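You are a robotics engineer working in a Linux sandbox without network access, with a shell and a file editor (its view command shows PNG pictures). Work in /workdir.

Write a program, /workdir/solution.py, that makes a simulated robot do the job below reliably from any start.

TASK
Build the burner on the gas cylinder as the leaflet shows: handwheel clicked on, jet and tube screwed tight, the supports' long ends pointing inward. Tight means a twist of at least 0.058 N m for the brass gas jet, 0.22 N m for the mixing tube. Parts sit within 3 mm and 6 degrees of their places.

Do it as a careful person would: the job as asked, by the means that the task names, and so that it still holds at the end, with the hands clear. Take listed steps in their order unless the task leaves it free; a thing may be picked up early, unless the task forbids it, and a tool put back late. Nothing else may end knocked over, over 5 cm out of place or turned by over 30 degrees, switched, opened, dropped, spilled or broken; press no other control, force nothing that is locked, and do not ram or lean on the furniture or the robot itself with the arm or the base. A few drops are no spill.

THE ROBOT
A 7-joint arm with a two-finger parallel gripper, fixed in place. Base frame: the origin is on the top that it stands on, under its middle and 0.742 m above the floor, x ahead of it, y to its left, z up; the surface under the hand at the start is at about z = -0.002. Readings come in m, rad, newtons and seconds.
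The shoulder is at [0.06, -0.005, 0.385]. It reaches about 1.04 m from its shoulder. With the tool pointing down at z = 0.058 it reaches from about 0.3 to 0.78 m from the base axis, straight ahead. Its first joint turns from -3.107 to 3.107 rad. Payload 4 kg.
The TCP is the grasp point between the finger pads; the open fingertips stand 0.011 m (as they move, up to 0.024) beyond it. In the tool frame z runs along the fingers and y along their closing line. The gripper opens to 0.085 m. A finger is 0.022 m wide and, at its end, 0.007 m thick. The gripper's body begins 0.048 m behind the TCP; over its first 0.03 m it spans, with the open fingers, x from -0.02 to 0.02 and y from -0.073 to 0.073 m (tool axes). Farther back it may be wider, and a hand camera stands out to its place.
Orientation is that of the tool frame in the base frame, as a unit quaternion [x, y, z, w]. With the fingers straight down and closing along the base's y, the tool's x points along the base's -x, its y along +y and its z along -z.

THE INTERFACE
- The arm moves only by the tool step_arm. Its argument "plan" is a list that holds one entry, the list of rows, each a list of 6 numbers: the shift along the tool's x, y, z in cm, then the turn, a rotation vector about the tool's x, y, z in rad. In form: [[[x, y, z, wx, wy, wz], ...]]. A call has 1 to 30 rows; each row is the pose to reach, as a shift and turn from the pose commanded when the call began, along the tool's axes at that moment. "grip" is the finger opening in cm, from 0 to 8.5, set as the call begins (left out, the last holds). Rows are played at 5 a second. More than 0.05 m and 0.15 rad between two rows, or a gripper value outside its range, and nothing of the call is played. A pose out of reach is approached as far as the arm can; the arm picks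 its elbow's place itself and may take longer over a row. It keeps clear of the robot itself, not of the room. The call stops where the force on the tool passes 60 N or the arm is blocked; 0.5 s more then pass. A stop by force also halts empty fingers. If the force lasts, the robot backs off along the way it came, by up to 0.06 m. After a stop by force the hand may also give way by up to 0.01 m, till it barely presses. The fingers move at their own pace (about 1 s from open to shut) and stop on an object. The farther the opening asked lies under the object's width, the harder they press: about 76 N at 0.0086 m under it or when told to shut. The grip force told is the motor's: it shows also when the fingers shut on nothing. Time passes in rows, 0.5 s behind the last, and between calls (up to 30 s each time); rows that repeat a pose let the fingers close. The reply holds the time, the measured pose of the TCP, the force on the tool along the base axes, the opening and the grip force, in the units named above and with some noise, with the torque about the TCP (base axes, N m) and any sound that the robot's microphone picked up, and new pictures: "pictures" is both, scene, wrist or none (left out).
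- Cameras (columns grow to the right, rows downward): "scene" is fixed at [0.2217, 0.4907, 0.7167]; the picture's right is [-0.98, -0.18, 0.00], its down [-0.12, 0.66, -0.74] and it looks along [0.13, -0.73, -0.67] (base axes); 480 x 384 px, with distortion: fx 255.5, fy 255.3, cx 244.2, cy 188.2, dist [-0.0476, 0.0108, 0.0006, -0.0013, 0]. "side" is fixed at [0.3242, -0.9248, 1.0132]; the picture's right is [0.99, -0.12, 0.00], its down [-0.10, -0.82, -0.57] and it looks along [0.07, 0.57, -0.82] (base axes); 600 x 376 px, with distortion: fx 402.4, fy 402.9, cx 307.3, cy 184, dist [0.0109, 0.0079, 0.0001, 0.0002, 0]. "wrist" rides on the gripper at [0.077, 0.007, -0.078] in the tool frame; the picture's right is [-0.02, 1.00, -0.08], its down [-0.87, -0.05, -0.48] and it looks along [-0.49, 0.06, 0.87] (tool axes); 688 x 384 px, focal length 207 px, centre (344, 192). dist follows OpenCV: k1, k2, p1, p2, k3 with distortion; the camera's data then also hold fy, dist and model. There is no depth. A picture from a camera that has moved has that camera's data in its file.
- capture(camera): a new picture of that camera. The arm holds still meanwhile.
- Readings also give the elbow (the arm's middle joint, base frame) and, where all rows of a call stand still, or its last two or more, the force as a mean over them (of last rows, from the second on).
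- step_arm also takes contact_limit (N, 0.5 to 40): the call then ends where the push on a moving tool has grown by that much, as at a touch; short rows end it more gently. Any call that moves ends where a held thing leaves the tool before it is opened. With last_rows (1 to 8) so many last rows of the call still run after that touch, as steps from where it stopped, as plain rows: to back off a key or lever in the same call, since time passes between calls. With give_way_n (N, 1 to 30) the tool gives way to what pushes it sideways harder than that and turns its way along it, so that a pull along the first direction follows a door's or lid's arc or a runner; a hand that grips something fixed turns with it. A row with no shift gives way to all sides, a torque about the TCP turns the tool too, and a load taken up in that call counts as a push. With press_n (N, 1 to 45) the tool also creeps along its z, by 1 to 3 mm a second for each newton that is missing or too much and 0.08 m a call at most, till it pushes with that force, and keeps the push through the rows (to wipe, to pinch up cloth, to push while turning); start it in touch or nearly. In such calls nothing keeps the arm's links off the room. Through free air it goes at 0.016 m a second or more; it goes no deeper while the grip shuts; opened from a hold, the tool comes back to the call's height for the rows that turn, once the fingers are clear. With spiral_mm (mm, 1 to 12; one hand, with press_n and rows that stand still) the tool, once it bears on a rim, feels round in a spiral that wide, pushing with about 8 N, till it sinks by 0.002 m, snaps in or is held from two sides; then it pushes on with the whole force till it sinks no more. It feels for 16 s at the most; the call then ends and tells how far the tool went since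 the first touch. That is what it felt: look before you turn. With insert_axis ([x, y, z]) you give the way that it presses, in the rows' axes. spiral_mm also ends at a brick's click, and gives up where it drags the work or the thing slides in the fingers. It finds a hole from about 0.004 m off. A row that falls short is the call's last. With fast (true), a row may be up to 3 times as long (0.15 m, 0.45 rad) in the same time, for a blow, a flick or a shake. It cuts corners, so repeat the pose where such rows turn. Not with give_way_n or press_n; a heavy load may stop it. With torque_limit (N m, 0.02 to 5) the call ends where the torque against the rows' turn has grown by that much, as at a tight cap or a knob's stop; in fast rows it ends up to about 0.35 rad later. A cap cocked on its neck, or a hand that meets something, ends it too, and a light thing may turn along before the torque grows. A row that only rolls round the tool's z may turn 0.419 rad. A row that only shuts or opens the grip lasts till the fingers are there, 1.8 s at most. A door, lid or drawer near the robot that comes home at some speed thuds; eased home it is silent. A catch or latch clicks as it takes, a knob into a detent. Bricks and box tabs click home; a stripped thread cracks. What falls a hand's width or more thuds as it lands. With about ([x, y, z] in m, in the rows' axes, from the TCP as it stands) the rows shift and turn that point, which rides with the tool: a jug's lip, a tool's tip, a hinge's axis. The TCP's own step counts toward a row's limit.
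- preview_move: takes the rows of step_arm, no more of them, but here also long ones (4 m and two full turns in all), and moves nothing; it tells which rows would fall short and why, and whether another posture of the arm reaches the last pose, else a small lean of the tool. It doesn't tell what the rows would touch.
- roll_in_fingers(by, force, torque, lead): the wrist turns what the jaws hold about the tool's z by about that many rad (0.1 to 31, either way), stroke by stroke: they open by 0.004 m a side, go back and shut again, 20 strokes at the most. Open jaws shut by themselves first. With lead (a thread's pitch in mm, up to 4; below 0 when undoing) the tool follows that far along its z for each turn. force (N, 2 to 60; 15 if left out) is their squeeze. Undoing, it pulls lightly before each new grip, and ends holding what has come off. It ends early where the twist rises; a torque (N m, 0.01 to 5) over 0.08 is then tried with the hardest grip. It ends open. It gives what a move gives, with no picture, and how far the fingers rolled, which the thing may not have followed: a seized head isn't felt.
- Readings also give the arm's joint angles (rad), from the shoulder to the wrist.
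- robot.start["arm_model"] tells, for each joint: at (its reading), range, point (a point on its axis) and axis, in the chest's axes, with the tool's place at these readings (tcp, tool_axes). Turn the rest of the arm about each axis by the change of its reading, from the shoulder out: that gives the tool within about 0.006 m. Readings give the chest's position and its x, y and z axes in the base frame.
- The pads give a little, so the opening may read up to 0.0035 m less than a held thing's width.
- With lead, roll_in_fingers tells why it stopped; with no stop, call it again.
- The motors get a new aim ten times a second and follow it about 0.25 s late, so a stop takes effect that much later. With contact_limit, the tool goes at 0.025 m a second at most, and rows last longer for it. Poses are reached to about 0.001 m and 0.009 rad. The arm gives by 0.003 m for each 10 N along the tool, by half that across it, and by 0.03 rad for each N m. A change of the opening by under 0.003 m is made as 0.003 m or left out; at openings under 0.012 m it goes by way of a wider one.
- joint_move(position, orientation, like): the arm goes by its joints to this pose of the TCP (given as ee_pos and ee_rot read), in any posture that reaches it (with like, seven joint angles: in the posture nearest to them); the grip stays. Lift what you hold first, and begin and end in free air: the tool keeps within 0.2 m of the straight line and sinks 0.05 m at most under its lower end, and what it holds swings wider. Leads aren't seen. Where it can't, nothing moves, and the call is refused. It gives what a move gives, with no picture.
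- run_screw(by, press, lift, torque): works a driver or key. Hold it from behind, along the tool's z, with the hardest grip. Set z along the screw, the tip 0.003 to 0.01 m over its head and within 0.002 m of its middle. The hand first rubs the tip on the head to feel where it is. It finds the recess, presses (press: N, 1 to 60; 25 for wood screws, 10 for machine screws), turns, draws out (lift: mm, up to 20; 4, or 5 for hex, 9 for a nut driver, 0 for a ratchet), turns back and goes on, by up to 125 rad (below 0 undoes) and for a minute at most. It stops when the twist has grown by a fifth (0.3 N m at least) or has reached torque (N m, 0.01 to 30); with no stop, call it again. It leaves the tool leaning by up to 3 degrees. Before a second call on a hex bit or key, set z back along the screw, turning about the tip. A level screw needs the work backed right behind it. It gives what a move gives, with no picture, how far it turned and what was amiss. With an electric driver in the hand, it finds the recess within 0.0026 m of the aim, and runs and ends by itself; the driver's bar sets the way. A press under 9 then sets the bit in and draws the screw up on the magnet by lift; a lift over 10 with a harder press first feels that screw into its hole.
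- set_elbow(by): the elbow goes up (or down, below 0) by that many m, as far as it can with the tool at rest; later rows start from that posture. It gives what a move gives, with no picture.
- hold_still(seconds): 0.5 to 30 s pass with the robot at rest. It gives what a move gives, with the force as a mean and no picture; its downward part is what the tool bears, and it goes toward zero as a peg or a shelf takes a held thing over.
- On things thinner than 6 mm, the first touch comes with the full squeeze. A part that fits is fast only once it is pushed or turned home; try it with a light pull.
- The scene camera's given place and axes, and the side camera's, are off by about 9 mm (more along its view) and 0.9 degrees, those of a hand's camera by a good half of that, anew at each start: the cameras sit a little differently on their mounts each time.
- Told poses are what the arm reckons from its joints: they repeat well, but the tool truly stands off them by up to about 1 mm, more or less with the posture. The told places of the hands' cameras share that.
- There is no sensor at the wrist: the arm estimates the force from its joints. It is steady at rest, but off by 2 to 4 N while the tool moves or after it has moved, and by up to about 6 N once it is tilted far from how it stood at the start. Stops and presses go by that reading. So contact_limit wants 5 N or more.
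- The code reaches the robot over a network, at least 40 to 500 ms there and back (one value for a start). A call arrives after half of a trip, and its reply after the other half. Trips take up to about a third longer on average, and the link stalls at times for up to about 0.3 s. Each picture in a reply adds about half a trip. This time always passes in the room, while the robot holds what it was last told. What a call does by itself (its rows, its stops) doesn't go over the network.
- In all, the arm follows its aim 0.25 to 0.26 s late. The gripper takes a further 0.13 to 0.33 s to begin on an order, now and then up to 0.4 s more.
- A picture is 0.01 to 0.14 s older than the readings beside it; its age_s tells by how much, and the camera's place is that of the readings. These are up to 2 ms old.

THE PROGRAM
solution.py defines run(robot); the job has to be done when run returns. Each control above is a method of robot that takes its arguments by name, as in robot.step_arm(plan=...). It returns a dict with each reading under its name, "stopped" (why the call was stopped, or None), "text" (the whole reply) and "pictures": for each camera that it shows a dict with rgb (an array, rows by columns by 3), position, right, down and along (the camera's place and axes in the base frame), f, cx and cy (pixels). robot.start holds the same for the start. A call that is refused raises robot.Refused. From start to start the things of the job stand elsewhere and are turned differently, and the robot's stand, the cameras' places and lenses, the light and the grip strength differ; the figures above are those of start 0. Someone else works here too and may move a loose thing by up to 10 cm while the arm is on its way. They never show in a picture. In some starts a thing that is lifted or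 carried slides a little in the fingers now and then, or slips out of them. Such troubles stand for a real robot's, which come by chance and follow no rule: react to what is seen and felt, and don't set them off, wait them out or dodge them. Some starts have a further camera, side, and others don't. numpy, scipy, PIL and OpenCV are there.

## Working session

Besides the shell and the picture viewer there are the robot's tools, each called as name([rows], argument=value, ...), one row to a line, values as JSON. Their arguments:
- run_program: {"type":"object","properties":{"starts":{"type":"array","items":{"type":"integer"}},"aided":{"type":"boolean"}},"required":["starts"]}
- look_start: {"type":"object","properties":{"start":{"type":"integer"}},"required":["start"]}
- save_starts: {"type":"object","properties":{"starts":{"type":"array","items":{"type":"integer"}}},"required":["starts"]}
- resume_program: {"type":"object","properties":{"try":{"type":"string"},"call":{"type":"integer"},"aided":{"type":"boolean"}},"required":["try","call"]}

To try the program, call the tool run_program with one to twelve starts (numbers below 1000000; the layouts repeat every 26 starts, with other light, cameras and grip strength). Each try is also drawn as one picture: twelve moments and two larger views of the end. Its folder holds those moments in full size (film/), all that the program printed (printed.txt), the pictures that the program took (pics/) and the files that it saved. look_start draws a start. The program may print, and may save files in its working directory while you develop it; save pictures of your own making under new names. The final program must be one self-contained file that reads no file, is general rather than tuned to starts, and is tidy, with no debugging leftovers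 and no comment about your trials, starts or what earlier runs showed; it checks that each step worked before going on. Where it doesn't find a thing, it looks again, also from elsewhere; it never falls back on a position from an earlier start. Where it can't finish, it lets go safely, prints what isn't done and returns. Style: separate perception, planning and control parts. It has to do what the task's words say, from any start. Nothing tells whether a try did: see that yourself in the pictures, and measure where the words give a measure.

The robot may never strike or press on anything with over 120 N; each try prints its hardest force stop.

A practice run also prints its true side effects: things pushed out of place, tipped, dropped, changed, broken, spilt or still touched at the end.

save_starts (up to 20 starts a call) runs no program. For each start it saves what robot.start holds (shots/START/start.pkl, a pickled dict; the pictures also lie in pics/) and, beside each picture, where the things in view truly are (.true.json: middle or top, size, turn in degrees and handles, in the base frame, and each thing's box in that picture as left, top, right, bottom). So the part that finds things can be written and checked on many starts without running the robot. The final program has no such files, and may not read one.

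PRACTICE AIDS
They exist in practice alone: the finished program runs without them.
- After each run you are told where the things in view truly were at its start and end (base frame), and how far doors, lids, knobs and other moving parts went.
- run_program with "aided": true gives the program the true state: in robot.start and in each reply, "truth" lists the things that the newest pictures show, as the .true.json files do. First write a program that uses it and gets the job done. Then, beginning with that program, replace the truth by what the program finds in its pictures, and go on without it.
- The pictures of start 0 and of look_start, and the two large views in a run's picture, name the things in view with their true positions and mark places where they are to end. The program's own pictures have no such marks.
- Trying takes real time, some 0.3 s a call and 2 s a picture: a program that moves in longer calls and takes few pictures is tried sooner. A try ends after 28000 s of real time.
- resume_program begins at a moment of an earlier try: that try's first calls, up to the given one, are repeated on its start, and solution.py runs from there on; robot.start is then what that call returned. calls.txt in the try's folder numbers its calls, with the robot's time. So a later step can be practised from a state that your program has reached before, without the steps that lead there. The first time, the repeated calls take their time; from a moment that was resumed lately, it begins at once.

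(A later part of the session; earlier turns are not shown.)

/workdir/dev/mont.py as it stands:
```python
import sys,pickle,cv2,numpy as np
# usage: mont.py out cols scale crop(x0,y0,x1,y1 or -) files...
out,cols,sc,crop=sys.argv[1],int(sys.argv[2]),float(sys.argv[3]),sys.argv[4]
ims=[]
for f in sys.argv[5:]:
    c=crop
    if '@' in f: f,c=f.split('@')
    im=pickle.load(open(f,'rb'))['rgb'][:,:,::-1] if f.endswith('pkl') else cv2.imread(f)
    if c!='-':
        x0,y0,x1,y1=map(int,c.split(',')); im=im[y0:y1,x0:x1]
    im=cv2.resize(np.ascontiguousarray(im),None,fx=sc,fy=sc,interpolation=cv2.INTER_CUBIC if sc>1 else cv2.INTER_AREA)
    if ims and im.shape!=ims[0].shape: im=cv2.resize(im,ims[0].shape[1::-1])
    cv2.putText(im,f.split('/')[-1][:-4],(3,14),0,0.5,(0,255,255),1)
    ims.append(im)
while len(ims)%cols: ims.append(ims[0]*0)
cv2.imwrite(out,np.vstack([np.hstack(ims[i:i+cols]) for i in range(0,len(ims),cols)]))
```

run_program(starts=[0], aided=true)

```text
start 0: the program ran to its end; ended at 113 s after 65 calls; force stops 0; side effects: none; picture: runs/005_start0/film.png
truly, at the start (base frame, m): wind shield middle [0.615, -0.287, 0.011], turned -41.0 degrees; brass burner head middle [0.506, -0.12, 0.012], turned 146.0 degrees; black burner cap middle [0.39, -0.586, 0.007], turned 8.0 degrees; pan support middle [0.281, -0.108, 0.064], turned -42.0 degrees; pan support middle [0.32, -0.065, 0.064], turned -42.0 degrees; pan support middle [0.359, -0.022, 0.064], turned -42.0 degrees; red handwheel middle [0.351, -0.469, 0.026], turned 151.0 degrees; brass gas jet middle [0.559, -0.481, 0.005], turned 48.0 degrees; mixing tube middle [0.672, -0.496, 0.012], turned -152.0 degrees; leaflet middle [0.447, 0.156, 0.128], turned -59.0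 degrees; slotted block middle [0.327, -0.072, 0.018], turned -42.0 degrees
truly, at the end (base frame, m): wind shield middle [0.615, -0.287, 0.011], turned -41.0 degrees; brass burner head middle [0.506, -0.12, 0.012], turned 146.0 degrees; black burner cap middle [0.39, -0.586, 0.007], turned 8.0 degrees; pan support middle [0.281, -0.108, 0.064], turned -42.0 degrees; pan support middle [0.32, -0.065, 0.064], turned -42.0 degrees; pan support middle [0.359, -0.022, 0.064], turned -42.0 degrees; red handwheel middle [0.351, -0.469, 0.026], turned 151.0 degrees; brass gas jet middle [0.559, -0.481, 0.005], turned 48.0 degrees; mixing tube middle [0.672, -0.496, 0.012], turned -152.0 degrees; slotted block middle [0.327, -0.072, 0.018], turned -42.0 degrees; leaflet middle [0.447, 0.156, 0.128], turned -59.0 degrees; parts board middle [0.306, -0.446, 0.011], turned -29.0 degrees
04 m and 0.07 rad)
joints allow a turn about the tool's z of: [0.0, -6.109]
chest position: [0.0, -0.0001, 0.3848]
chest axes: [[1.0, 0.0, 0.0], [0.0, 1.0, 0.0], [0.0, 0.0, 1.0]]
STOP time: 108.8
ee_pos: [0.5562, -0.195, 0.2606]
ee_rot: [0.561, 0.828, 0.0, 0.001]
contact_force: [-0.5, 4.2, -0.7]
torque: [-0.69, -0.08, 0.07]
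finger_gap: 0.0852
finger_force: 0.0
joint angles: [0.215, 1.447, 2.04, 1.442, -1.501, 2.047, -3.06]
elbow: [0.4719, 0.0748, 0.431]
out of reach, approached as far as the arm can: row 1 (row 1: joint 6, 7 at its end (1 is at the shoulder); short by 0.02 m and 0.122 rad)
joints allow a turn about the tool's z of: [0.0, -6.109]
chest position: [0.0, -0.0001, 0.3848]
chest axes: [[1.0, 0.0, 0.0], [0.0, 1.0, 0.0], [0.0, 0.0, 1.0]]
STOP time: 110.6
ee_pos: [0.5444, -0.1896, 0.2596]
ee_rot: [0.577, 0.817, 0.001, 0.002]
contact_force: [-1.1, 3.5, -2.6]
torque: [-0.54, -0.18, 0.13]
finger_gap: 0.0852
finger_force: 0.2
joint angles: [0.234, 1.45, 2.046, 1.494, -1.48, 2.049, -3.061]
elbow: [0.4702, 0.0831, 0.43]
out of reach, approached as far as the arm can: row 1 (row 1: joint 6, 7 at its end (1 is at the shoulder); short by 0.021 m and 0.105 rad)
joints allow a turn about the tool's z of: [0.0, -6.109]
chest position: [0.0, -0.0001, 0.3848]
chest axes: [[1.0, 0.0, 0.0], [0.0, 1.0, 0.0], [0.0, 0.0, 1.0]]
STOP time: 111.6
ee_pos: [0.5391, -0.1868, 0.2575]
ee_rot: [0.584, 0.812, 0.004, 0.004]
contact_force: [-0.5, 1.6, 0.4]
torque: [-0.28, -0.08, 0.1]
finger_gap: 0.0852
finger_force: 0.0
joint angles: [0.244, 1.454, 2.046, 1.531, -1.473, 2.046, -3.056]
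elbow: [0.47, 0.0868, 0.428]
out of reach, approached as far as the arm can: row 1 (row 1: joint 6, 7 at its end (1 is at the shoulder); short by 0.027 m and 0.122 rad)
joints allow a turn about the tool's z of: [0.0, -6.283]
chest position: [0.0, -0.0001, 0.3848]
chest axes: [[1.0, 0.0, 0.0], [0.0, 1.0, 0.0], [0.0, 0.0, 1.0]]
STOP time: 112.5
ee_pos: [0.5376, -0.1875, 0.2897]
ee_rot: [0.584, 0.812, 0.004, 0.004]
contact_force: [0.2, 1.7, -1.8]
torque: [-0.28, -0.03, 0.11]
finger_gap: 0.0852
finger_force: 0.0
joint angles: [0.241, 1.381, 2.046, 1.485, -1.414, 2.053, -3.063]
elbow: [0.4661, 0.0851, 0.4591]
out of reach, approached as far as the arm can: row 1 (row 1: joint 6, 7 at its end (1 is at the shoulder); short by 0.011 m and 0.0 rad)
joints allow a turn about the tool's z of: [0.0, -6.283]
chest position: [0.0, -0.0001, 0.3848]
chest axes: [[1.0, 0.0, 0.0], [0.0, 1.0, 0.0], [0.0, 0.0, 1.0]]
```

```bash
cd /workdir; grep -E "time|joint angles|out of reach|REFUSED|stopped" runs/005_start0/printed.txt | head -24 | cut -c1-220; cd runs/005_start0; python3 ../../dev/mont.py ../../dev/v.png 4 0.7 - *.pkl
```

```text
time: 16.1
joint angles: [2.044, -0.845, 1.276, 1.531, 0.833, 1.817, 2.501]
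time: 23.4
joint angles: [-0.019, 0.211, 0.26, 1.513, -0.054, 1.421, 0.283]
STOP time: 40.6
joint angles: [0.162, 1.447, 2.161, 1.969, -1.197, 2.049, -3.06]
out of reach, approached as far as the arm can: row 7 (row 7: joint 6, 7 at its end (1 is at the shoulder); short by 0.004 m and 0.175 rad)
STOP time: 41.5
joint angles: [0.154, 1.443, 2.161, 1.974, -1.19, 2.046, -3.058]
out of reach, approached as far as the arm can: row 1 (row 1: joint 6, 7 at its end (1 is at the shoulder); short by 0.017 m and 0.105 rad)
STOP time: 42.4
joint angles: [0.141, 1.442, 2.161, 1.99, -1.187, 2.04, -3.065]
out of reach, approached as far as the arm can: row 1 (row 1: joint 6, 7 at its end (1 is at the shoulder); short by 0.015 m and 0.105 rad)
STOP time: 43.4
joint angles: [0.141, 1.442, 2.161, 1.993, -1.185, 2.039, -3.061]
out of reach, approached as far as the arm can: row 1 (row 1: joint 6, 7 at its end (1 is at the shoulder); short by 0.005 m and 0.122 rad)
STOP time: 89.7
joint angles: [-0.726, 1.297, 1.037, 0.033, -1.03, 1.824, -0.852]
out of reach, approached as far as the arm can: row 6 (row 6: joint 4 at its end (1 is at the shoulder); short by 0.007 m and 0.14 rad)
STOP time: 91.6
joint angles: [-0.712, 1.346, 1.18, 0.033, -1.175, 1.77, -0.513]
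out of reach, approached as far as the arm can: row 3 (row 3: joint 4 at its end (1 is at the shoulder); short by 0.008 m and 0.07 rad)
STOP time: 93.4
joint angles: [-0.7, 1.382, 1.23, 0.035, -1.227, 1.728, -0.501]
```

View /workdir/dev/v.png

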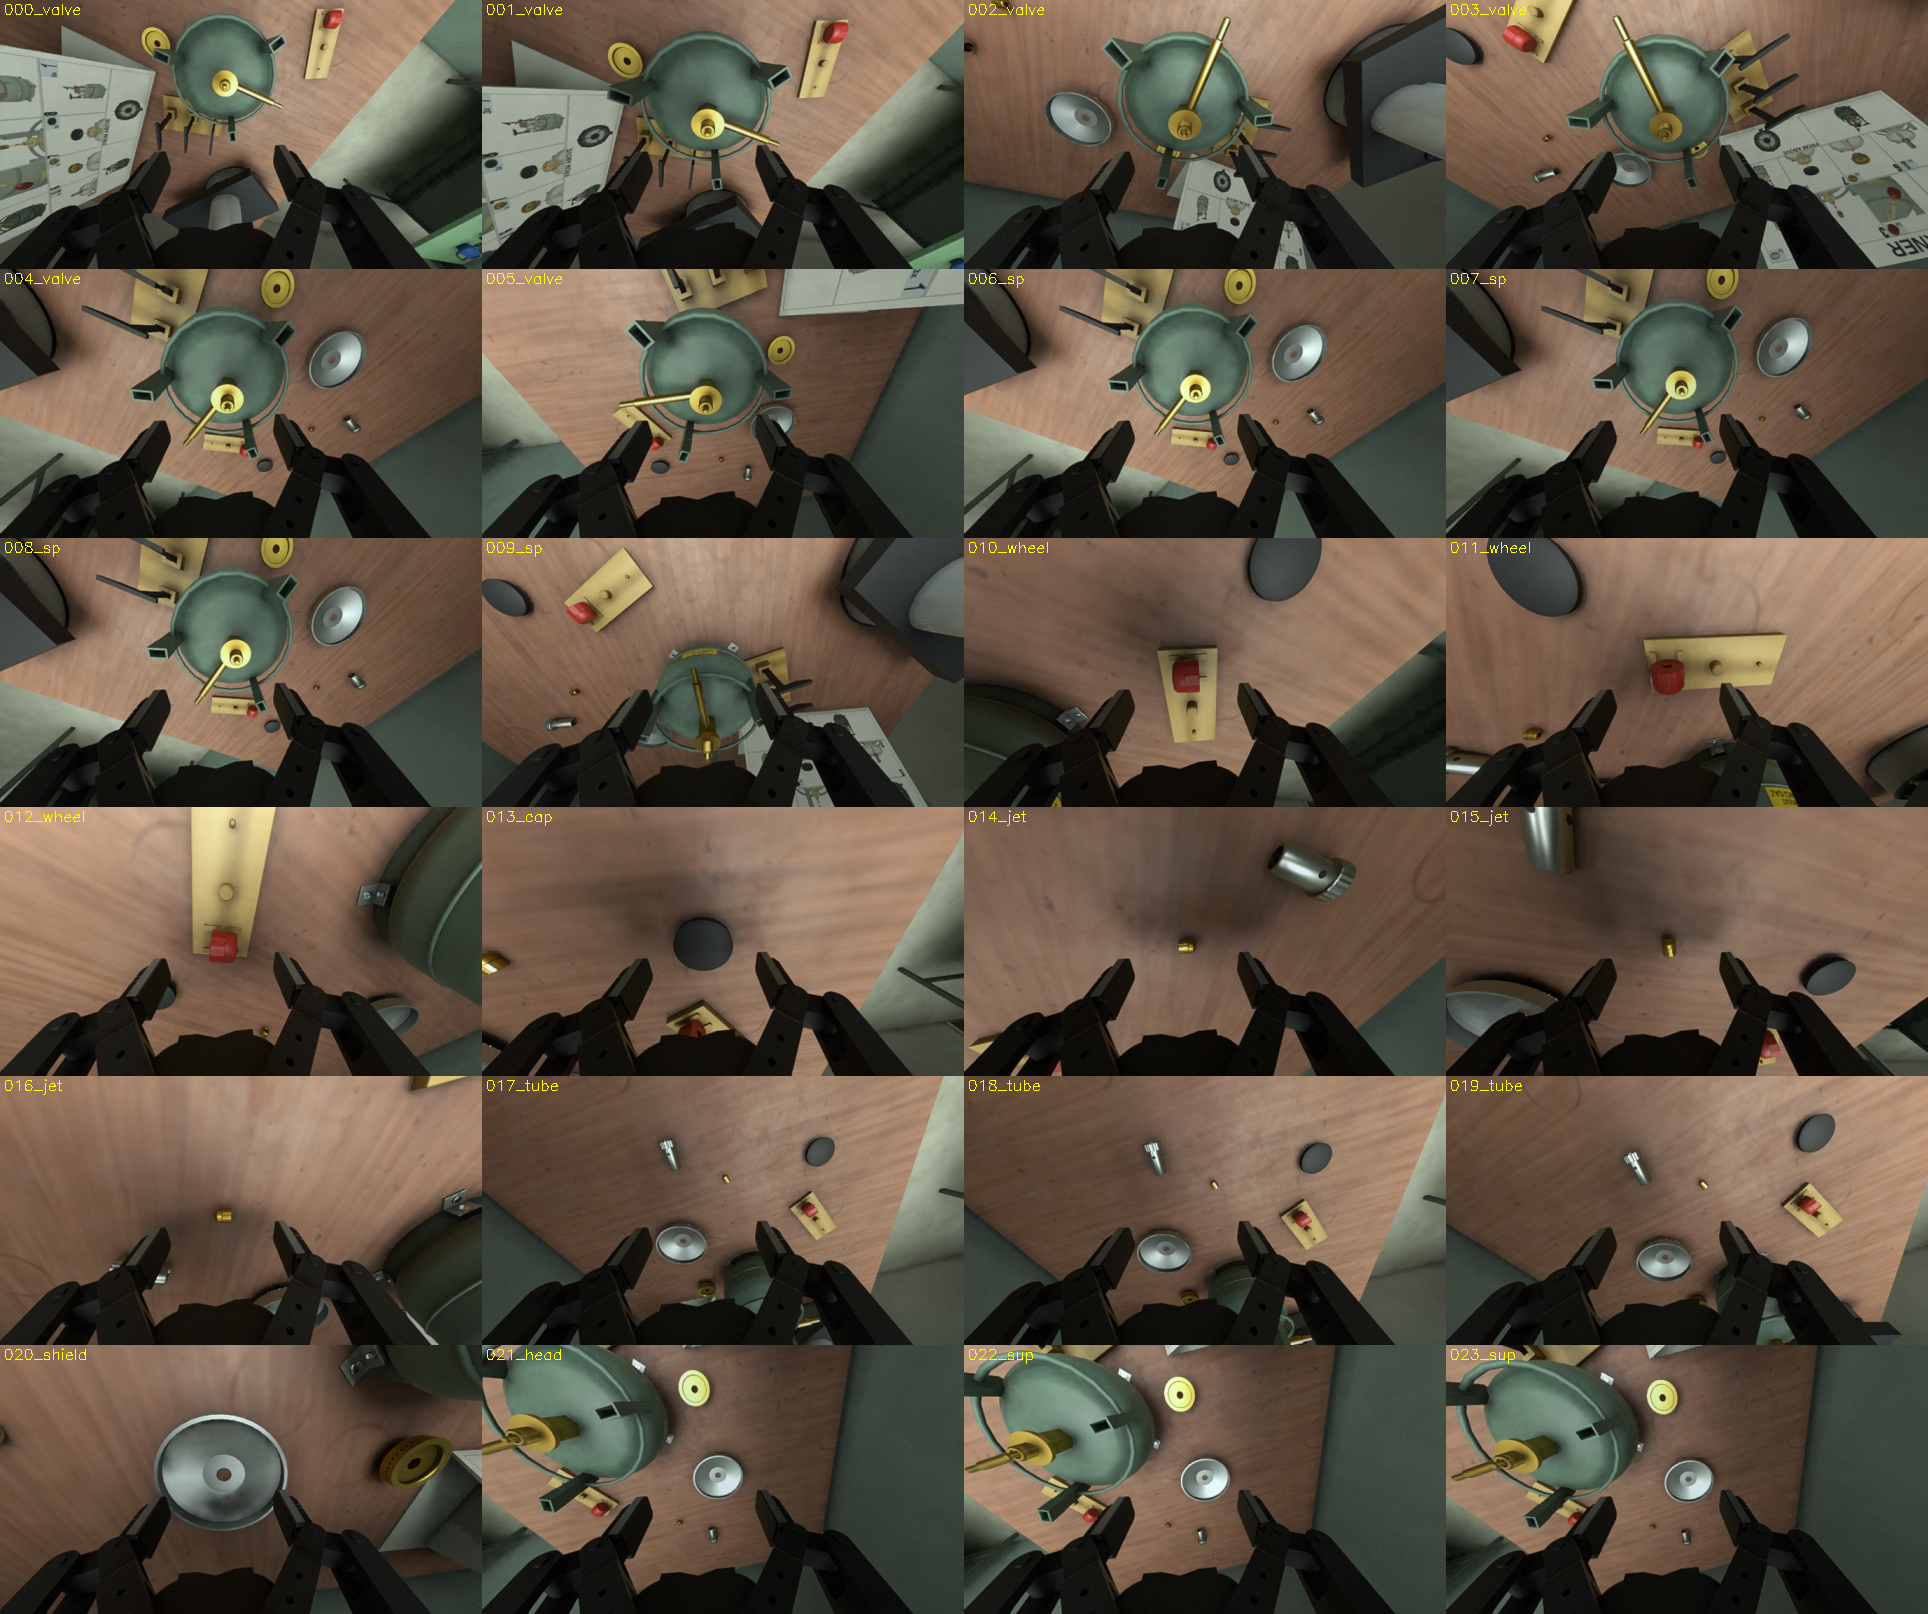

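```bash
cd /workdir/runs/005_start0; python3 ../../dev/mont.py ../../dev/v.png 4 5 - 010_wheel.pkl@272,150,368,240 011_wheel.pkl@272,150,368,240 011_wheel.pkl@370,130,466,220 012_wheel.pkl@272,150,368,240 014_jet.pkl@294,175,342,220 015_jet.pkl@294,175,342,220 016_jet.pkl@294,175,342,220 014_jet.pkl@425,25,569,160 001_valve.pkl@275,135,371,225 001_valve.pkl@350,150,446,240 002_valve.pkl@325,10,421,100 009_sp.pkl@265,175,361,265 021_head.pkl@0,70,144,205 020_shield.pkl@530,110,658,230 020_shield.pkl@215,85,423,280 001_valve.pkl@165,90,261,180
```

```text
(no output)
```

View /workdir/dev/v.png

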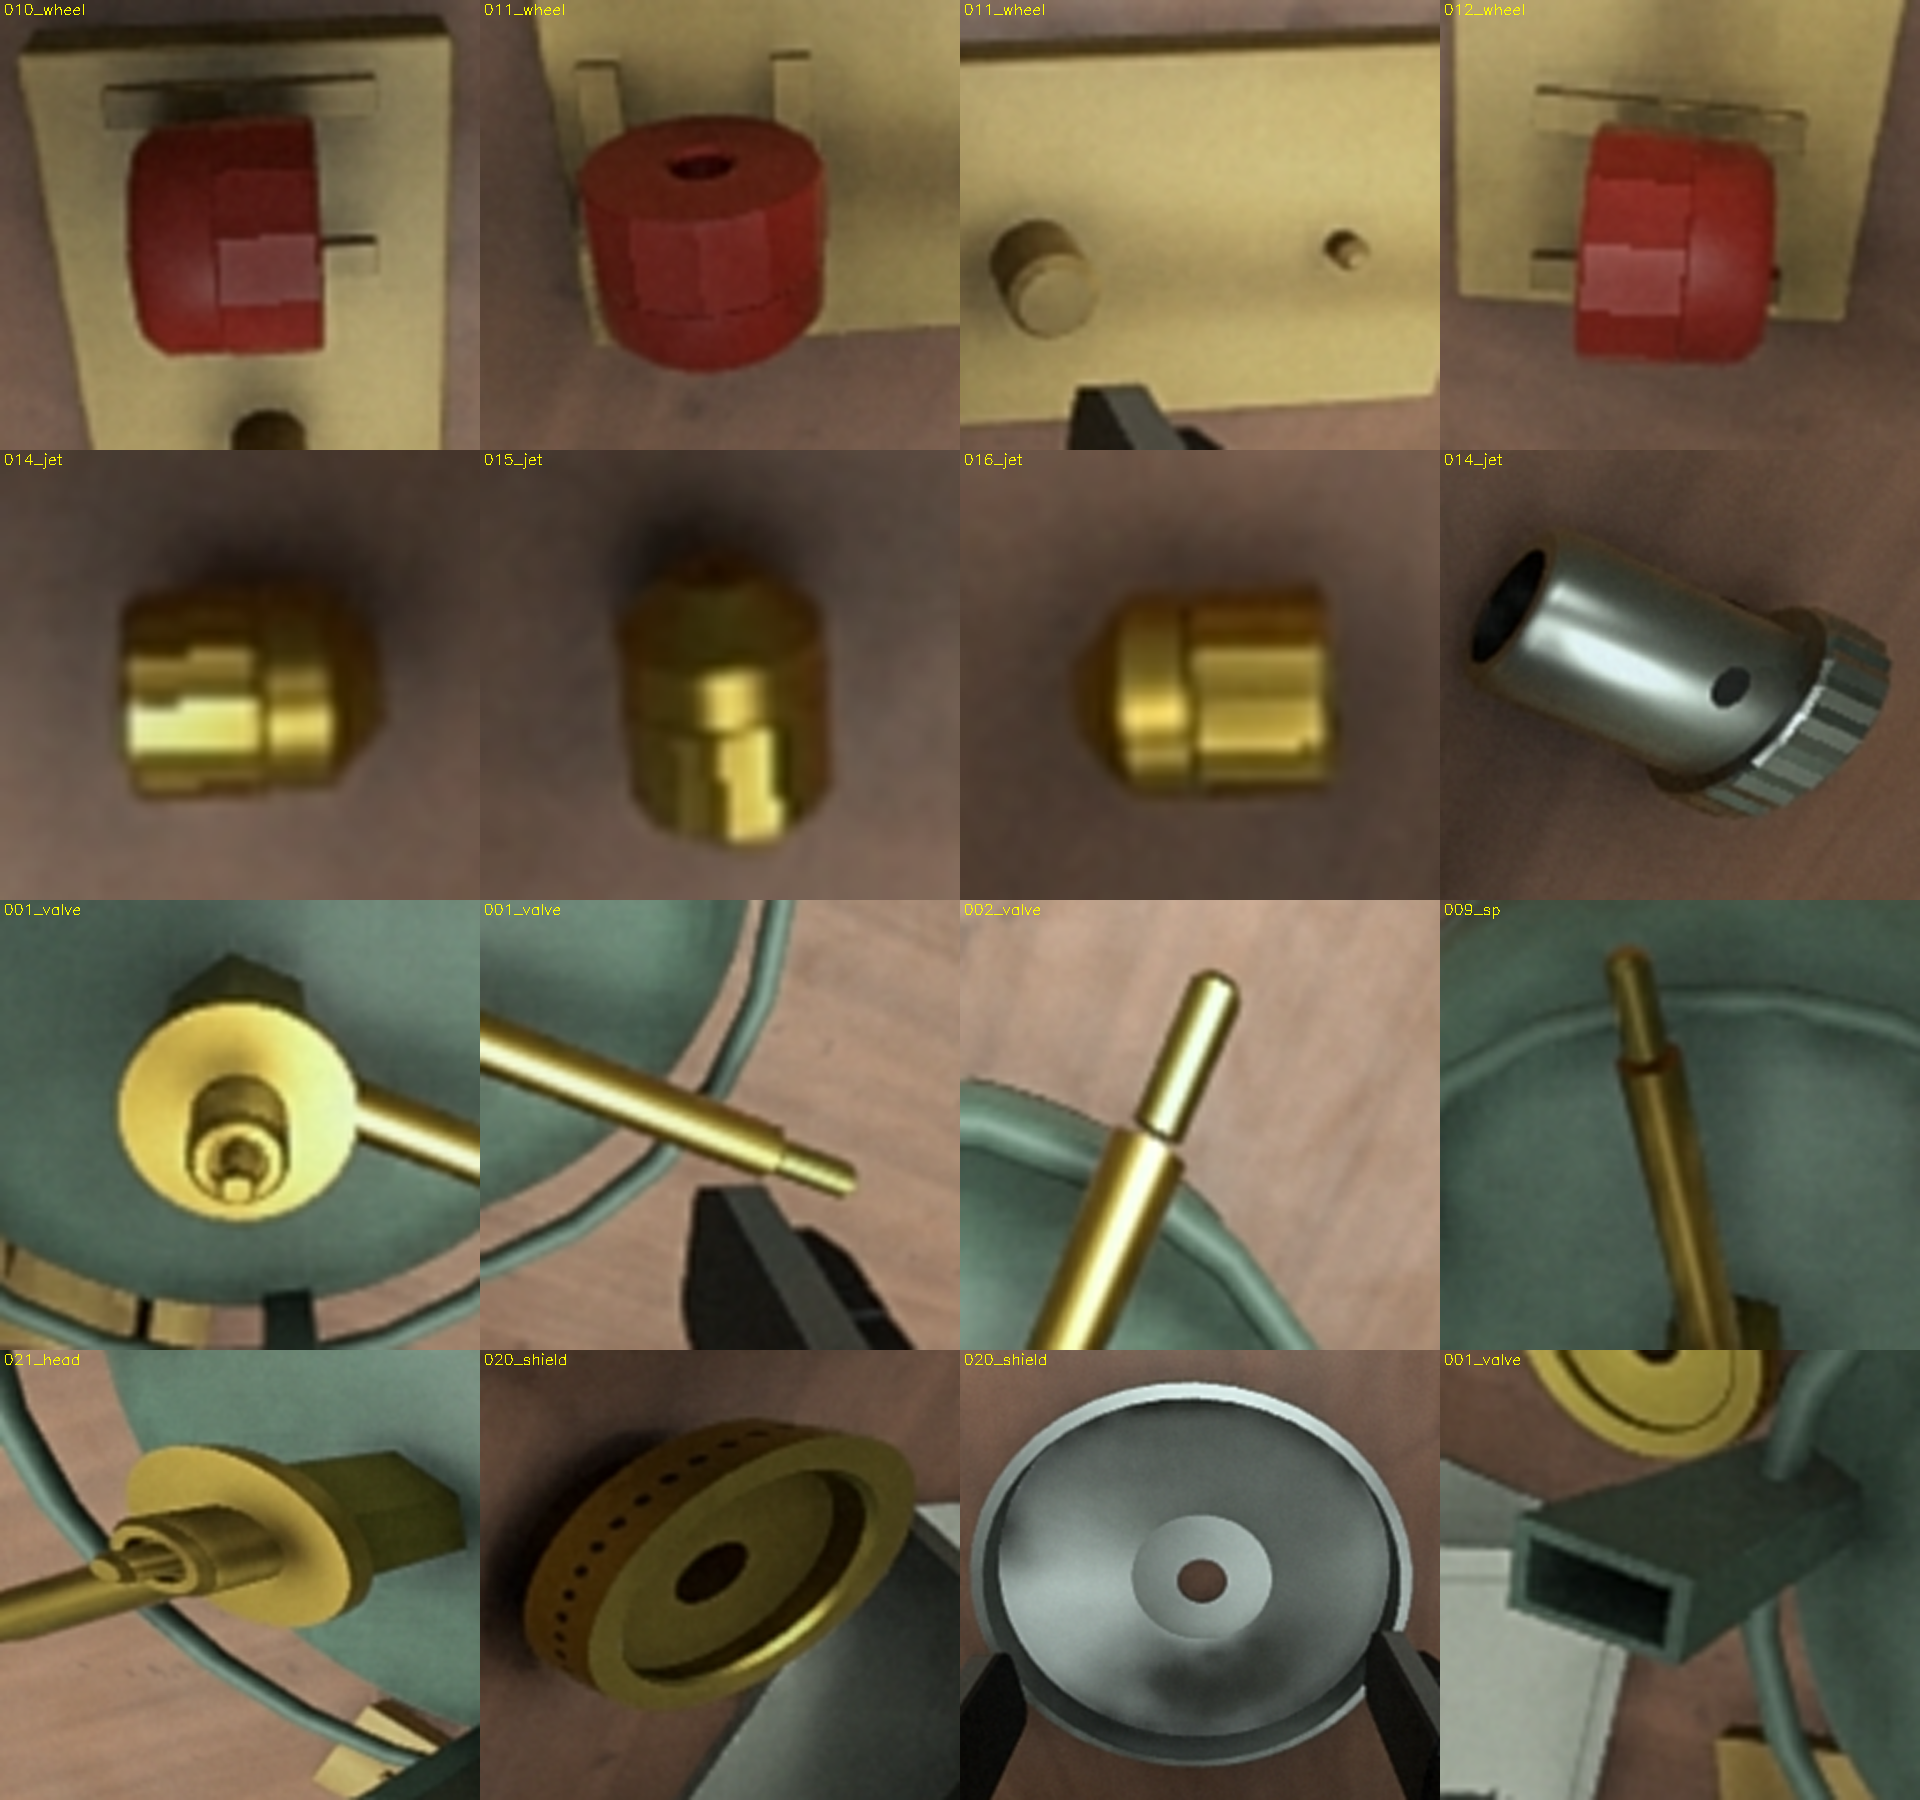

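```bash
cd /workdir; mkdir -p src; python3 - <<'E'
import pickle,numpy as np
from scipy.spatial.transform import Rotation as Rot
np.set_printoptions(precision=3,suppress=True)
import cv2,scipy; print(cv2.__version__,scipy.__version__,np.__version__)
for s in range(0,26,2):
    d=pickle.load(open(f'shots/{s}/start.pkl','rb')); w=d['pictures']['wrist']
    R=Rot.from_quat(d['ee_rot']).as_matrix()
    print(s,R.T@(w['position']-d['ee_pos']),R.T@w['along'],w['f'],w['cx'],'dist' in w,d['chest position'],d['pictures']['scene']['position'])
E
pip list 2>/dev/null | head -30; which gcc g++ cc
cat > src/a_head.py <<'E'
"""Builds the picnic burner on its gas cylinder.

The file has five parts: geometry (small helpers and the shapes of the things), perception
(finding and measuring things with the wrist camera), planning (postures, clearances, grasps),
control (moving the arm) and the job itself. Lengths are in metres and angles in radians;
poses are 4 x 4 matrices in the base frame unless their name says otherwise.
"""
import itertools

import cv2
import numpy as np
from scipy import ndimage
from scipy.spatial.transform import Rotation

# ======================================================================================
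# Geometry
# ======================================================================================

MM = 0.001
DEG = np.pi / 180
EX, EY, EZ = np.eye(3)


def norm(v):
    return np.linalg.norm(v, axis=-1)


def unit(v):
    v = np.asarray(v, float)
    return v / np.maximum(norm(v), 1e-12)[..., None]


def wrap(angle):
    return (angle + np.pi) % (2 * np.pi) - np.pi


def heading(angle):
    """The level unit vector at this angle from the x axis."""
    return np.array([np.cos(angle), np.sin(angle), 0.0])


def azimuth(v):
    return np.arctan2(v[1], v[0])


def angle_between(a, b):
    return np.arccos(np.clip(unit(a) @ unit(b), -1, 1))


def rotation(vector):
    return cv2.Rodrigues(np.asarray(vector, float))[0]


def rotation_vector(matrix):
    return Rotation.from_matrix(matrix).as_rotvec()


def pose(position=(0, 0, 0), axes=None):
    result = np.eye(4)
    result[:3, 3] = position
    if axes is not None:
        result[:3, :3] = axes
    return result


def axes_from(z, x_hint):
    """Right-handed axes with the given z, and x as near to the hint as can be."""
    z = unit(z)
    y = unit(np.cross(z, x_hint))
    return np.column_stack([np.cross(y, z), y, z])


def inverse(frame):
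    return pose(-frame[:3, :3].T @ frame[:3, 3], frame[:3, :3].T)


def apply(frame, points):
    return np.asarray(points, float) @ frame[:3, :3].T + frame[:3, 3]


def shifted(frame, offset):
    return pose(frame[:3, 3] + offset, frame[:3, :3])


def turned(frame, vector, about=None):
    """The frame turned by a rotation vector about a point (its own origin if left out)."""
    about = frame[:3, 3] if about is None else about
    turn = rotation(vector)
    return pose(about + turn @ (frame[:3, 3] - about), turn @ frame[:3, :3])


def difference(start, end):
    """The shift and the rotation vector that lead from one pose to another."""
    return end[:3, 3] - start[:3, 3], rotation_vector(end[:3, :3] @ start[:3, :3].T)


def straight_path(start, end, step, turn_step):
    """Evenly spaced poses after start, up to and including end."""
    shift, turn = difference(start, end)
    count = int(np.ceil(max(norm(shift) / step, norm(turn) / turn_step, 1)))
    return [shifted(turned(start, turn * k / count), shift * k / count) for k in range(1, count + 1)]
E
cat > src/k_kin.py <<'E'


class Kinematics:
    """The arm's chain, built from the model that the robot reports."""

    def __init__(self, start):
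        model = start["arm_model"]
        chest = np.array(start["chest position"])
        self.rest = np.array(model["at"])
        self.low, self.high = np.array(model["range"]).T
        self.points = np.array(model["point"]) + chest
        self.axes = unit(model["axis"])
        tool_axes = Rotation.from_matrix(np.array(model["tool_axes"]).T).as_matrix()
        self.tool = pose(np.array(model["tcp"]) + chest, tool_axes)
        self.shoulder = self.points[1]
        self.upper_arm = norm(self.points[3] - self.points[1])
        self.forearm = norm(self.points[5] - self.points[3])
        self.hand = norm(self.tool[:3, 3] - self.points[5])

    def chain(self, joints):
        """The tool's pose, and a point on each joint's axis with its direction."""
        turn, shift = np.eye(3), np.zeros(3)
        points, axes = np.empty((7, 3)), np.empty((7, 3))
        for k in range(7):
            points[k], axes[k] = turn @ self.points[k] + shift, turn @ self.axes[k]
            turn = turn @ rotation(self.axes[k] * (joints[k] - self.rest[k]))
            shift = points[k] - turn @ self.points[k]
        return pose(shift, turn) @ self.tool, points, axes

    def solve(self, target, seed, free=(1, 1, 1, 1, 1, 1, 1)):
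        """The joint angles near the seed that reach the target, or None."""
        joints = np.array(seed, float)
        for _ in range(25):
            tool, points, axes = self.chain(joints)
            shift, turn = difference(tool, target)
            error = np.r_[shift, 0.3 * turn]
            if norm(error) < 0.3 * MM:
                return joints
            jacobian = np.vstack([np.cross(axes, tool[:3, 3] - points).T, 0.3 * axes.T]) * free
            step = jacobian.T @ np.linalg.solve(jacobian @ jacobian.T + 1e-5 * np.eye(6), error)
            joints += step * min(1.0, 0.5 / np.abs(step).max())
        return None

    def margin(self, joints):
        """How far the joints are from the nearest end of their ranges."""
        return min((joints - self.low).min(), (self.high - joints).min())

    def elbow_angle(self, target):
        """The bend of the elbow that the target asks for, or None beyond its range."""
        reach = norm(target[:3, 3] - self.hand * target[:3, 2] - self.shoulder)
        cosine = (reach ** 2 - self.upper_arm ** 2 - self.forearm ** 2) / (2 * self.upper_arm * self.forearm)
        return np.arccos(cosine) if np.cos(self.high[3] - 0.04) < cosine < np.cos(0.35) else None

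    def postures(self, target):
        """The elbow-up postures that reach the target, one for each way the wrist can bend."""
        elbow = self.elbow_angle(target)
        if elbow is None:
            return []
        wrist = target[:3, 3] - self.hand * target[:3, 2] - self.shoulder
        lean = np.arctan2(norm(wrist[:2]), wrist[2]) - np.arctan2(
            self.forearm * np.sin(elbow), self.upper_arm + self.forearm * np.cos(elbow))
        found = []
        for side in (1, -1):
            joints = np.array([azimuth(wrist), lean, 0, elbow, 0, 0, 0])
            tool, _, axes = self.chain(joints)
            hinge = side * unit(np.cross(tool[:3, 2], target[:3, 2]))
            joints[4] = np.arctan2(np.cross(axes[5], hinge) @ axes[4], axes[5] @ hinge)
            joints[5] = side * angle_between(tool[:3, 2], target[:3, 2])
            tool, _, axes = self.chain(joints)
            joints[6] = difference(tool, target)[1] @ axes[6]
            joints = self.solve(target, joints, free=(1, 1, 0, 1, 1, 1, 1))
            if joints is not None and self.margin(wrap(joints)) > 0.03:
                found.append(wrap(joints))
        return found
E
cat > dev/base1.py <<'E'

import pickle
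np.set_printoptions(precision=4,suppress=True,linewidth=200)
class A:
    def __init__(s,robot):
        s.r=robot; s.last=robot.start; s.n=0
        s.k=Kinematics(robot.start)
        w=robot.start['pictures'].get('wrist') or robot.capture(camera='wrist')['pictures']['wrist']
        s.mount=inverse(s.T)@pose(w['position'],Rotation.from_matrix(np.array([w['right'],w['down'],w['along']]).T).as_matrix())
    @property
    def T(s): return pose(s.last['ee_pos'],Rotation.from_quat(s.last['ee_rot']).as_matrix())
    @property
    def q(s): return np.array(s.last['joint angles'])
    def go(s,T,step=0.03,rstep=0.14,hold=0,**kw):
        T0=s.T; rows=[]
        for P in straight_path(T0,T,step,rstep):
            D=inverse(T0)@P; rows.append([*(D[:3,3]*100).tolist(),*rotation_vector(D[:3,:3]).tolist()])
        rows+=[rows[-1]]*hold
        s.last=s.r.step_arm(plan=[rows[:30]],**kw)
        if s.last['stopped'] or 'out of reach' in s.last['text']: print('STOP',s.last['text'])
        return s.last
    def jm(s,T):
        qs=s.k.postures(T)
        if not qs: print('no posture',T[:3,3]); return False
        q=min(qs,key=lambda q:abs(q[4])+0.3*np.abs(q-s.q).max())
        t0=s.last['time']; dq=q-s.q
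        try: s.last=s.r.joint_move(position=T[:3,3].tolist(),orientation=Rotation.from_matrix(T[:3,:3]).as_quat().tolist(),like=q.tolist())
        except s.r.Refused as e:
            print('REFUSED',e); return False
        print('jm dt %.1f dq %.2f qerr %.3f'%(s.last['time']-t0,np.abs(dq).max(),np.abs(q-s.q).max()),np.r_[difference(T,s.T)]*1000,s.last['stopped'])
        return True
    def campose(s,c,t,down):
        a=unit(np.array(t)-c); r=unit(np.cross(down,a)); d=np.cross(a,r)
        return pose(c,np.array([r,d,a]).T)@inverse(s.mount)
    def snap(s,name,cam='wrist'):
        o=s.r.capture(camera=cam); w=dict(o['pictures'][cam])
        w['T']=s.T; w['gap']=s.last['finger_gap']; w['q']=s.q; w['truth']=o.get('truth')
        pickle.dump(w,open(f'{s.n:03d}_{name}.pkl','wb')); s.n+=1
        return w
def down(p,yaw,tilt=0):
    "camera side toward yaw; tilt>0 leans the hand's top toward the camera side"
    return pose(p,axes_from(-EZ*np.cos(tilt)-heading(yaw)*np.sin(tilt),heading(yaw)*np.cos(tilt)-EZ*np.sin(tilt)))
E
cat src/a_head.py src/k_kin.py dev/base1.py > solution.py; cat >> solution.py <<'E'
def run(robot):
    a=A(robot)
    a.jm(down([0.45,-0.087,0.44],0))
    sc=robot.start['pictures']['scene']
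    c=sc['position']+sc['along']*0.3
    z=sc['down']
    z=unit(-EZ*0.8+sc['down']*0.6)
    for nm,x in (('hx',-sc['right']),('hy',-sc['along']),('hz',sc['along'])):
        a.jm(pose(c+z*0.1,axes_from(z,x))); a.snap(nm,'scene')
    for g in (5.6,2.4,1.3,0):
        a.go(a.T,grip=g,hold=4); a.snap('g','scene')
    a.jm(down([0.55,-0.35,0.35],-0.5))
    a.jm(down([0.5,-0.42,0.1],-0.5))
    for g in (0,1.3,2.4,4,5.6,7,8.5):
        a.go(a.T,grip=g,hold=4); a.snap('gw'); print(a.last['finger_gap'])
    a.jm(down([0.5,-0.42,0.32],-0.5))
    V=np.array([0.382,-0.212,0.2])
    for yaw,tilt in ((-170,0),(-110,0),(-50,0),(10,0),(70,0),(130,0),(90,25),(90,-35),(30,-35),(-30,-35),(-30,25),(-90,25),(-90,-35),(-150,-35),(-150,25)):
        T=down(V+[0,0,0.055],yaw*DEG,tilt*DEG)
        if a.jm(T): a.snap('valve')
    a.jm(down([0.382,-0.212,0.33],0))
    for p,yaw,tilt in (([0.32,-0.065,0.25],-42,0),([0.32,-0.065,0.25],48,0),([0.35,-0.03,0.16],48,0),([0.35,-0.03,0.16],138,0),([0.35,-0.03,0.16],-42,0)):
        if a.jm(down(p,yaw*DEG,tilt*DEG)): a.snap('sup')
    a.go(shifted(a.T,EZ*0.15))
    for nm,t,ys in [('head',[0.52,-0.115,0.06],((20,0),(20,20),(-50,0))),('shield',[0.615,-0.287,0.06],((0,0),(0,25),(-90,0),(90,25))),('cap',[0.39,-0.586,0.05],((-150,0),(-150,30),(30,30))),('tube',[0.66,-0.48,0.05],((-40,-35),(118,30),(160,30)))]:
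        a.jm(shifted(down(t,ys[0][0]*DEG,ys[0][1]*DEG),EZ*0.22))
        for y,ti in ys:
            if a.jm(down(t,y*DEG,ti*DEG)): a.snap(nm)
        a.go(shifted(a.T,EZ*0.22))
E
```

```text
4.12.0 1.16.1 2.3.5
0 [ 0.076  0.007 -0.079] [-0.488  0.062  0.871] 206.6 344.0 False [0.0, -0.0001, 0.3848] [0.222 0.491 0.717]
2 [ 0.077  0.002 -0.081] [-0.491  0.026  0.871] 170.4 344.0 False [0.0001, -0.0001, 0.3851] [ 0.22  -0.643  0.708]
4 [ 0.082 -0.004 -0.076] [-0.372  0.014  0.928] 169.9 344.0 False [-0.0, 0.0001, 0.3847] [ 0.06  -0.644  0.556]
6 [ 0.082  0.005 -0.082] [-0.419 -0.066  0.905] 202.5 344.0 False [0.0001, 0.0002, 0.3847] [0.402 0.642 0.548]
8 [ 0.085  0.004 -0.082] [-0.407 -0.     0.914] 197.7 344.0 False [-0.0, 0.0, 0.3847] [0.054 0.493 0.716]
10 [ 0.081  0.005 -0.079] [-0.456 -0.004  0.89 ] 176.9 344.0 False [-0.0001, 0.0001, 0.3847] [ 0.058 -0.646  0.715]
12 [ 0.075  0.001 -0.077] [-0.376  0.016  0.926] 176.0 344.0 False [0.0, -0.0001, 0.3846] [ 0.055 -0.489  0.561]
14 [ 0.085 -0.003 -0.08 ] [-0.362  0.032  0.931] 178.0 344.0 False [-0.0001, -0.0, 0.3847] [0.399 0.64  0.554]
16 [ 0.081 -0.001 -0.079] [-0.45   0.     0.893] 191.1 344.0 False [-0.0, 0.0, 0.3848] [ 0.399 -0.492  0.705]
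18 [ 0.084  0.004 -0.082] [-0.403  0.042  0.914] 170.4 344.0 False [-0.0002, -0.0002, 0.3847] [0.397 0.489 0.556]
20 [ 0.077 -0.006 -0.081] [-0.404 -0.029  0.914] 192.8 344.0 False [-0.0001, -0.0, 0.3849] [ 0.227 -0.493  0.717]
22 [ 0.084 -0.003 -0.078] [-0.466 -0.048  0.884] 170.1 344.0 False [-0.0002, -0.0, 0.3846] [ 0.222 -0.642  0.708]
24 [ 0.073 -0.003 -0.076] [-0.495  0.041  0.868] 208.9 344.0 False [-0.0001, 0.0001, 0.3847] [ 0.06  -0.646  0.719]
which: no gcc in (/usr/local/sbin:/usr/local/bin:/usr/sbin:/usr/bin:/sbin:/bin)
which: no g++ in (/usr/local/sbin:/usr/local/bin:/usr/sbin:/usr/bin:/sbin:/bin)
which: no cc in (/usr/local/sbin:/usr/local/bin:/usr/sbin:/usr/bin:/sbin:/bin)
```

run_program(starts=[0], aided=true)

```text
start 0: the program ran to its end; ended at 255 s after 104 calls; force stops 0; side effects: none; picture: runs/006_start0/film.png
truly, at the start (base frame, m): wind shield middle [0.615, -0.287, 0.011], turned -41.0 degrees; brass burner head middle [0.506, -0.12, 0.012], turned 146.0 degrees; black burner cap middle [0.39, -0.586, 0.007], turned 8.0 degrees; pan support middle [0.281, -0.108, 0.064], turned -42.0 degrees; pan support middle [0.32, -0.065, 0.064], turned -42.0 degrees; pan support middle [0.359, -0.022, 0.064], turned -42.0 degrees; red handwheel middle [0.351, -0.469, 0.026], turned 151.0 degrees; brass gas jet middle [0.559, -0.481, 0.005], turned 48.0 degrees; mixing tube middle [0.672, -0.496, 0.012], turned -152.0 degrees; leaflet middle [0.447, 0.156, 0.128], turned -59.0 degrees; slotted block middle [0.327, -0.072, 0.018], turned -42.0 degrees
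truly, at the end (base frame, m): wind shield middle [0.615, -0.287, 0.011], turned -41.0 degrees; brass burner head middle [0.506, -0.12, 0.012], turned 146.0 degrees; black burner cap middle [0.39, -0.586, 0.007], turned 8.0 degrees; pan support middle [0.281, -0.108, 0.064], turned -42.0 degrees; pan support middle [0.32, -0.065, 0.064], turned -42.0 degrees; pan support middle [0.359, -0.022, 0.064], turned -42.0 degrees; red handwheel middle [0.351, -0.469, 0.026], turned 151.0 degrees; brass gas jet middle [0.559, -0.481, 0.005], turned 48.0 degrees; mixing tube middle [0.672, -0.496, 0.012], turned -152.0 degrees; parts board middle [0.306, -0.446, 0.011], turned -29.0 degrees
0.     0.4    0.1    2.9831 3.0678 0.7686] None
jm dt 4.8 dq 1.35 qerr 0.035 [ 0.3    -0.3    -0.1    -0.8805  3.0474 -4.9659] None
jm dt 2.6 dq 0.55 qerr 0.007 [ 0.2    -0.3     0.2    -2.7338 -1.3138 -3.0777] None
no posture [ 0.382 -0.212  0.255]
jm dt 7.3 dq 2.25 qerr 0.001 [ 0.6     0.1    -0.1    -0.7022 -1.9511 -0.7225] None
jm dt 2.8 dq 0.63 qerr 0.007 [ 0.1    -0.2     0.      2.8466  0.     -0.    ] None
jm dt 5.8 dq 1.67 qerr 0.008 [ 0.1    -0.3     0.1     1.8049  2.2725 -2.1995] None
jm dt 2.6 dq 0.57 qerr 0.014 [ 0.3     0.2    -0.2    -3.716  -1.7663  1.7364] None
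jm dt 5.0 dq 1.40 qerr 0.023 [-0.1    -0.1     0.      0.3086 -1.8209  0.4982] None
jm dt 6.0 dq 1.75 qerr 0.023 [-0.2 -0.1  0.1  0.  -4.  -4. ] None
jm dt 3.9 dq 1.06 qerr 0.005 [ 0.1     0.2    -0.2    -1.1508  2.5847 -1.5967] None
jm dt 5.4 dq 1.58 qerr 0.012 [-0.3     0.2     0.      1.8269  0.8134 -1.7155] None
jm dt 2.0 dq 0.34 qerr 0.017 [ 0.4    -0.1    -0.1     2.8404  3.4536 -1.7155] None
jm dt 5.5 dq 1.59 qerr 0.015 [ 0.1    -0.1    -0.4    -3.2998 -3.0168  0.9875] None
jm dt 10.1 dq 3.16 qerr 0.012 [ 0.      0.2    -0.1     0.      0.      0.9875] None
jm dt 4.3 dq 1.22 qerr 0.016 [-0.2    -0.3     0.1     1.2754  4.2877 -5.2841] None
jm dt 2.4 dq 0.55 qerr 0.019 [ 0.5    -0.3    -0.3     3.5904  2.6631  2.5947] None
jm dt 2.4 dq 0.52 qerr 0.015 [-0.7    -1.      0.8     8.4036  3.4064  2.3257] None
jm dt 3.8 dq 1.00 qerr 0.024 [ 0.3     0.3     0.3     2.657   0.9671 -2.7639] None
jm dt 3.9 dq 1.09 qerr 0.004 [ 0.2  0.1 -0.1  0.   2.  -2. ] None
jm dt 2.1 dq 0.45 qerr 0.003 [-0.3 -0.1 -0.2  0.   2.  -2. ] None
no posture [ 0.615 -0.287  0.06 ]
jm dt 5.4 dq 1.57 qerr 0.035 [ 0.2    -0.3     0.      4.2433 -4.2433  2.8288] None
jm dt 7.8 dq 2.38 qerr 0.016 [ 0.      0.1    -0.6     0.2213  3.0669  0.7684] None
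jm dt 9.7 dq 3.13 qerr 0.066 [-0.1     0.4    -0.2    -1.0352  3.8632  0.3111] None
jm dt 2.1 dq 0.44 qerr 0.045 [-0.3     0.3    -0.5    -1.0349  3.8622  2.2422] None
jm dt 2.4 dq 0.49 qerr 0.017 [ 0.4     0.8     0.     -1.475   3.599   2.1472] None
jm dt 7.4 dq 2.26 qerr 0.021 [ 0.1    -0.1    -0.2    -2.0254  3.4641 -3.9873] None
jm dt 4.7 dq 1.39 qerr 0.025 [-0.7     0.2    -0.1     1.383   1.1671  3.0163] None
jm dt 2.0 dq 0.40 qerr 0.057 [-0.1     0.     -0.2     0.7305 -0.625   3.2211] None
jm dt 7.6 dq 2.29 qerr 0.028 [-0.1     0.5    -0.5     3.0621  0.7059  2.1938] None
jm dt 13.5 dq 4.39 qerr 0.030 [ 0.1     0.4    -0.3    -1.7587 -2.0046 -2.9357] None
```

```bash
cd /workdir/runs/006_start0; ls *.pkl | tr '\n' ' '; grep -v '^jm' printed.txt | head -20; python3 ../../dev/mont.py ../../dev/v.png 4 2 120,40,360,320 00[0-6]_*.pkl;  python3 ../../dev/mont.py ../../dev/v2.png 2 1.6 80,150,600,384 00[789]_gw.pkl 01[013]_gw.pkl
```

```text
000_hx.pkl 001_hy.pkl 002_hz.pkl 003_g.pkl 004_g.pkl 005_g.pkl 006_g.pkl 007_gw.pkl 008_gw.pkl 009_gw.pkl 010_gw.pkl 011_gw.pkl 012_gw.pkl 013_gw.pkl 014_valve.pkl 015_valve.pkl 016_valve.pkl 017_valve.pkl 018_valve.pkl 019_valve.pkl 020_valve.pkl 021_valve.pkl 022_valve.pkl 023_valve.pkl 024_valve.pkl 025_valve.pkl 026_valve.pkl 027_valve.pkl 028_sup.pkl 029_sup.pkl 030_sup.pkl 031_sup.pkl 032_sup.pkl 033_head.pkl 034_head.pkl 035_head.pkl 036_shield.pkl 037_shield.pkl 038_shield.pkl 039_cap.pkl 040_cap.pkl 041_cap.pkl 042_tube.pkl 043_tube.pkl 044_tube.pkl 0.0
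0.0128
0.024
0.04
0.056
0.07
0.0848
no posture [ 0.382 -0.212  0.255]
no posture [ 0.615 -0.287  0.06 ]
```

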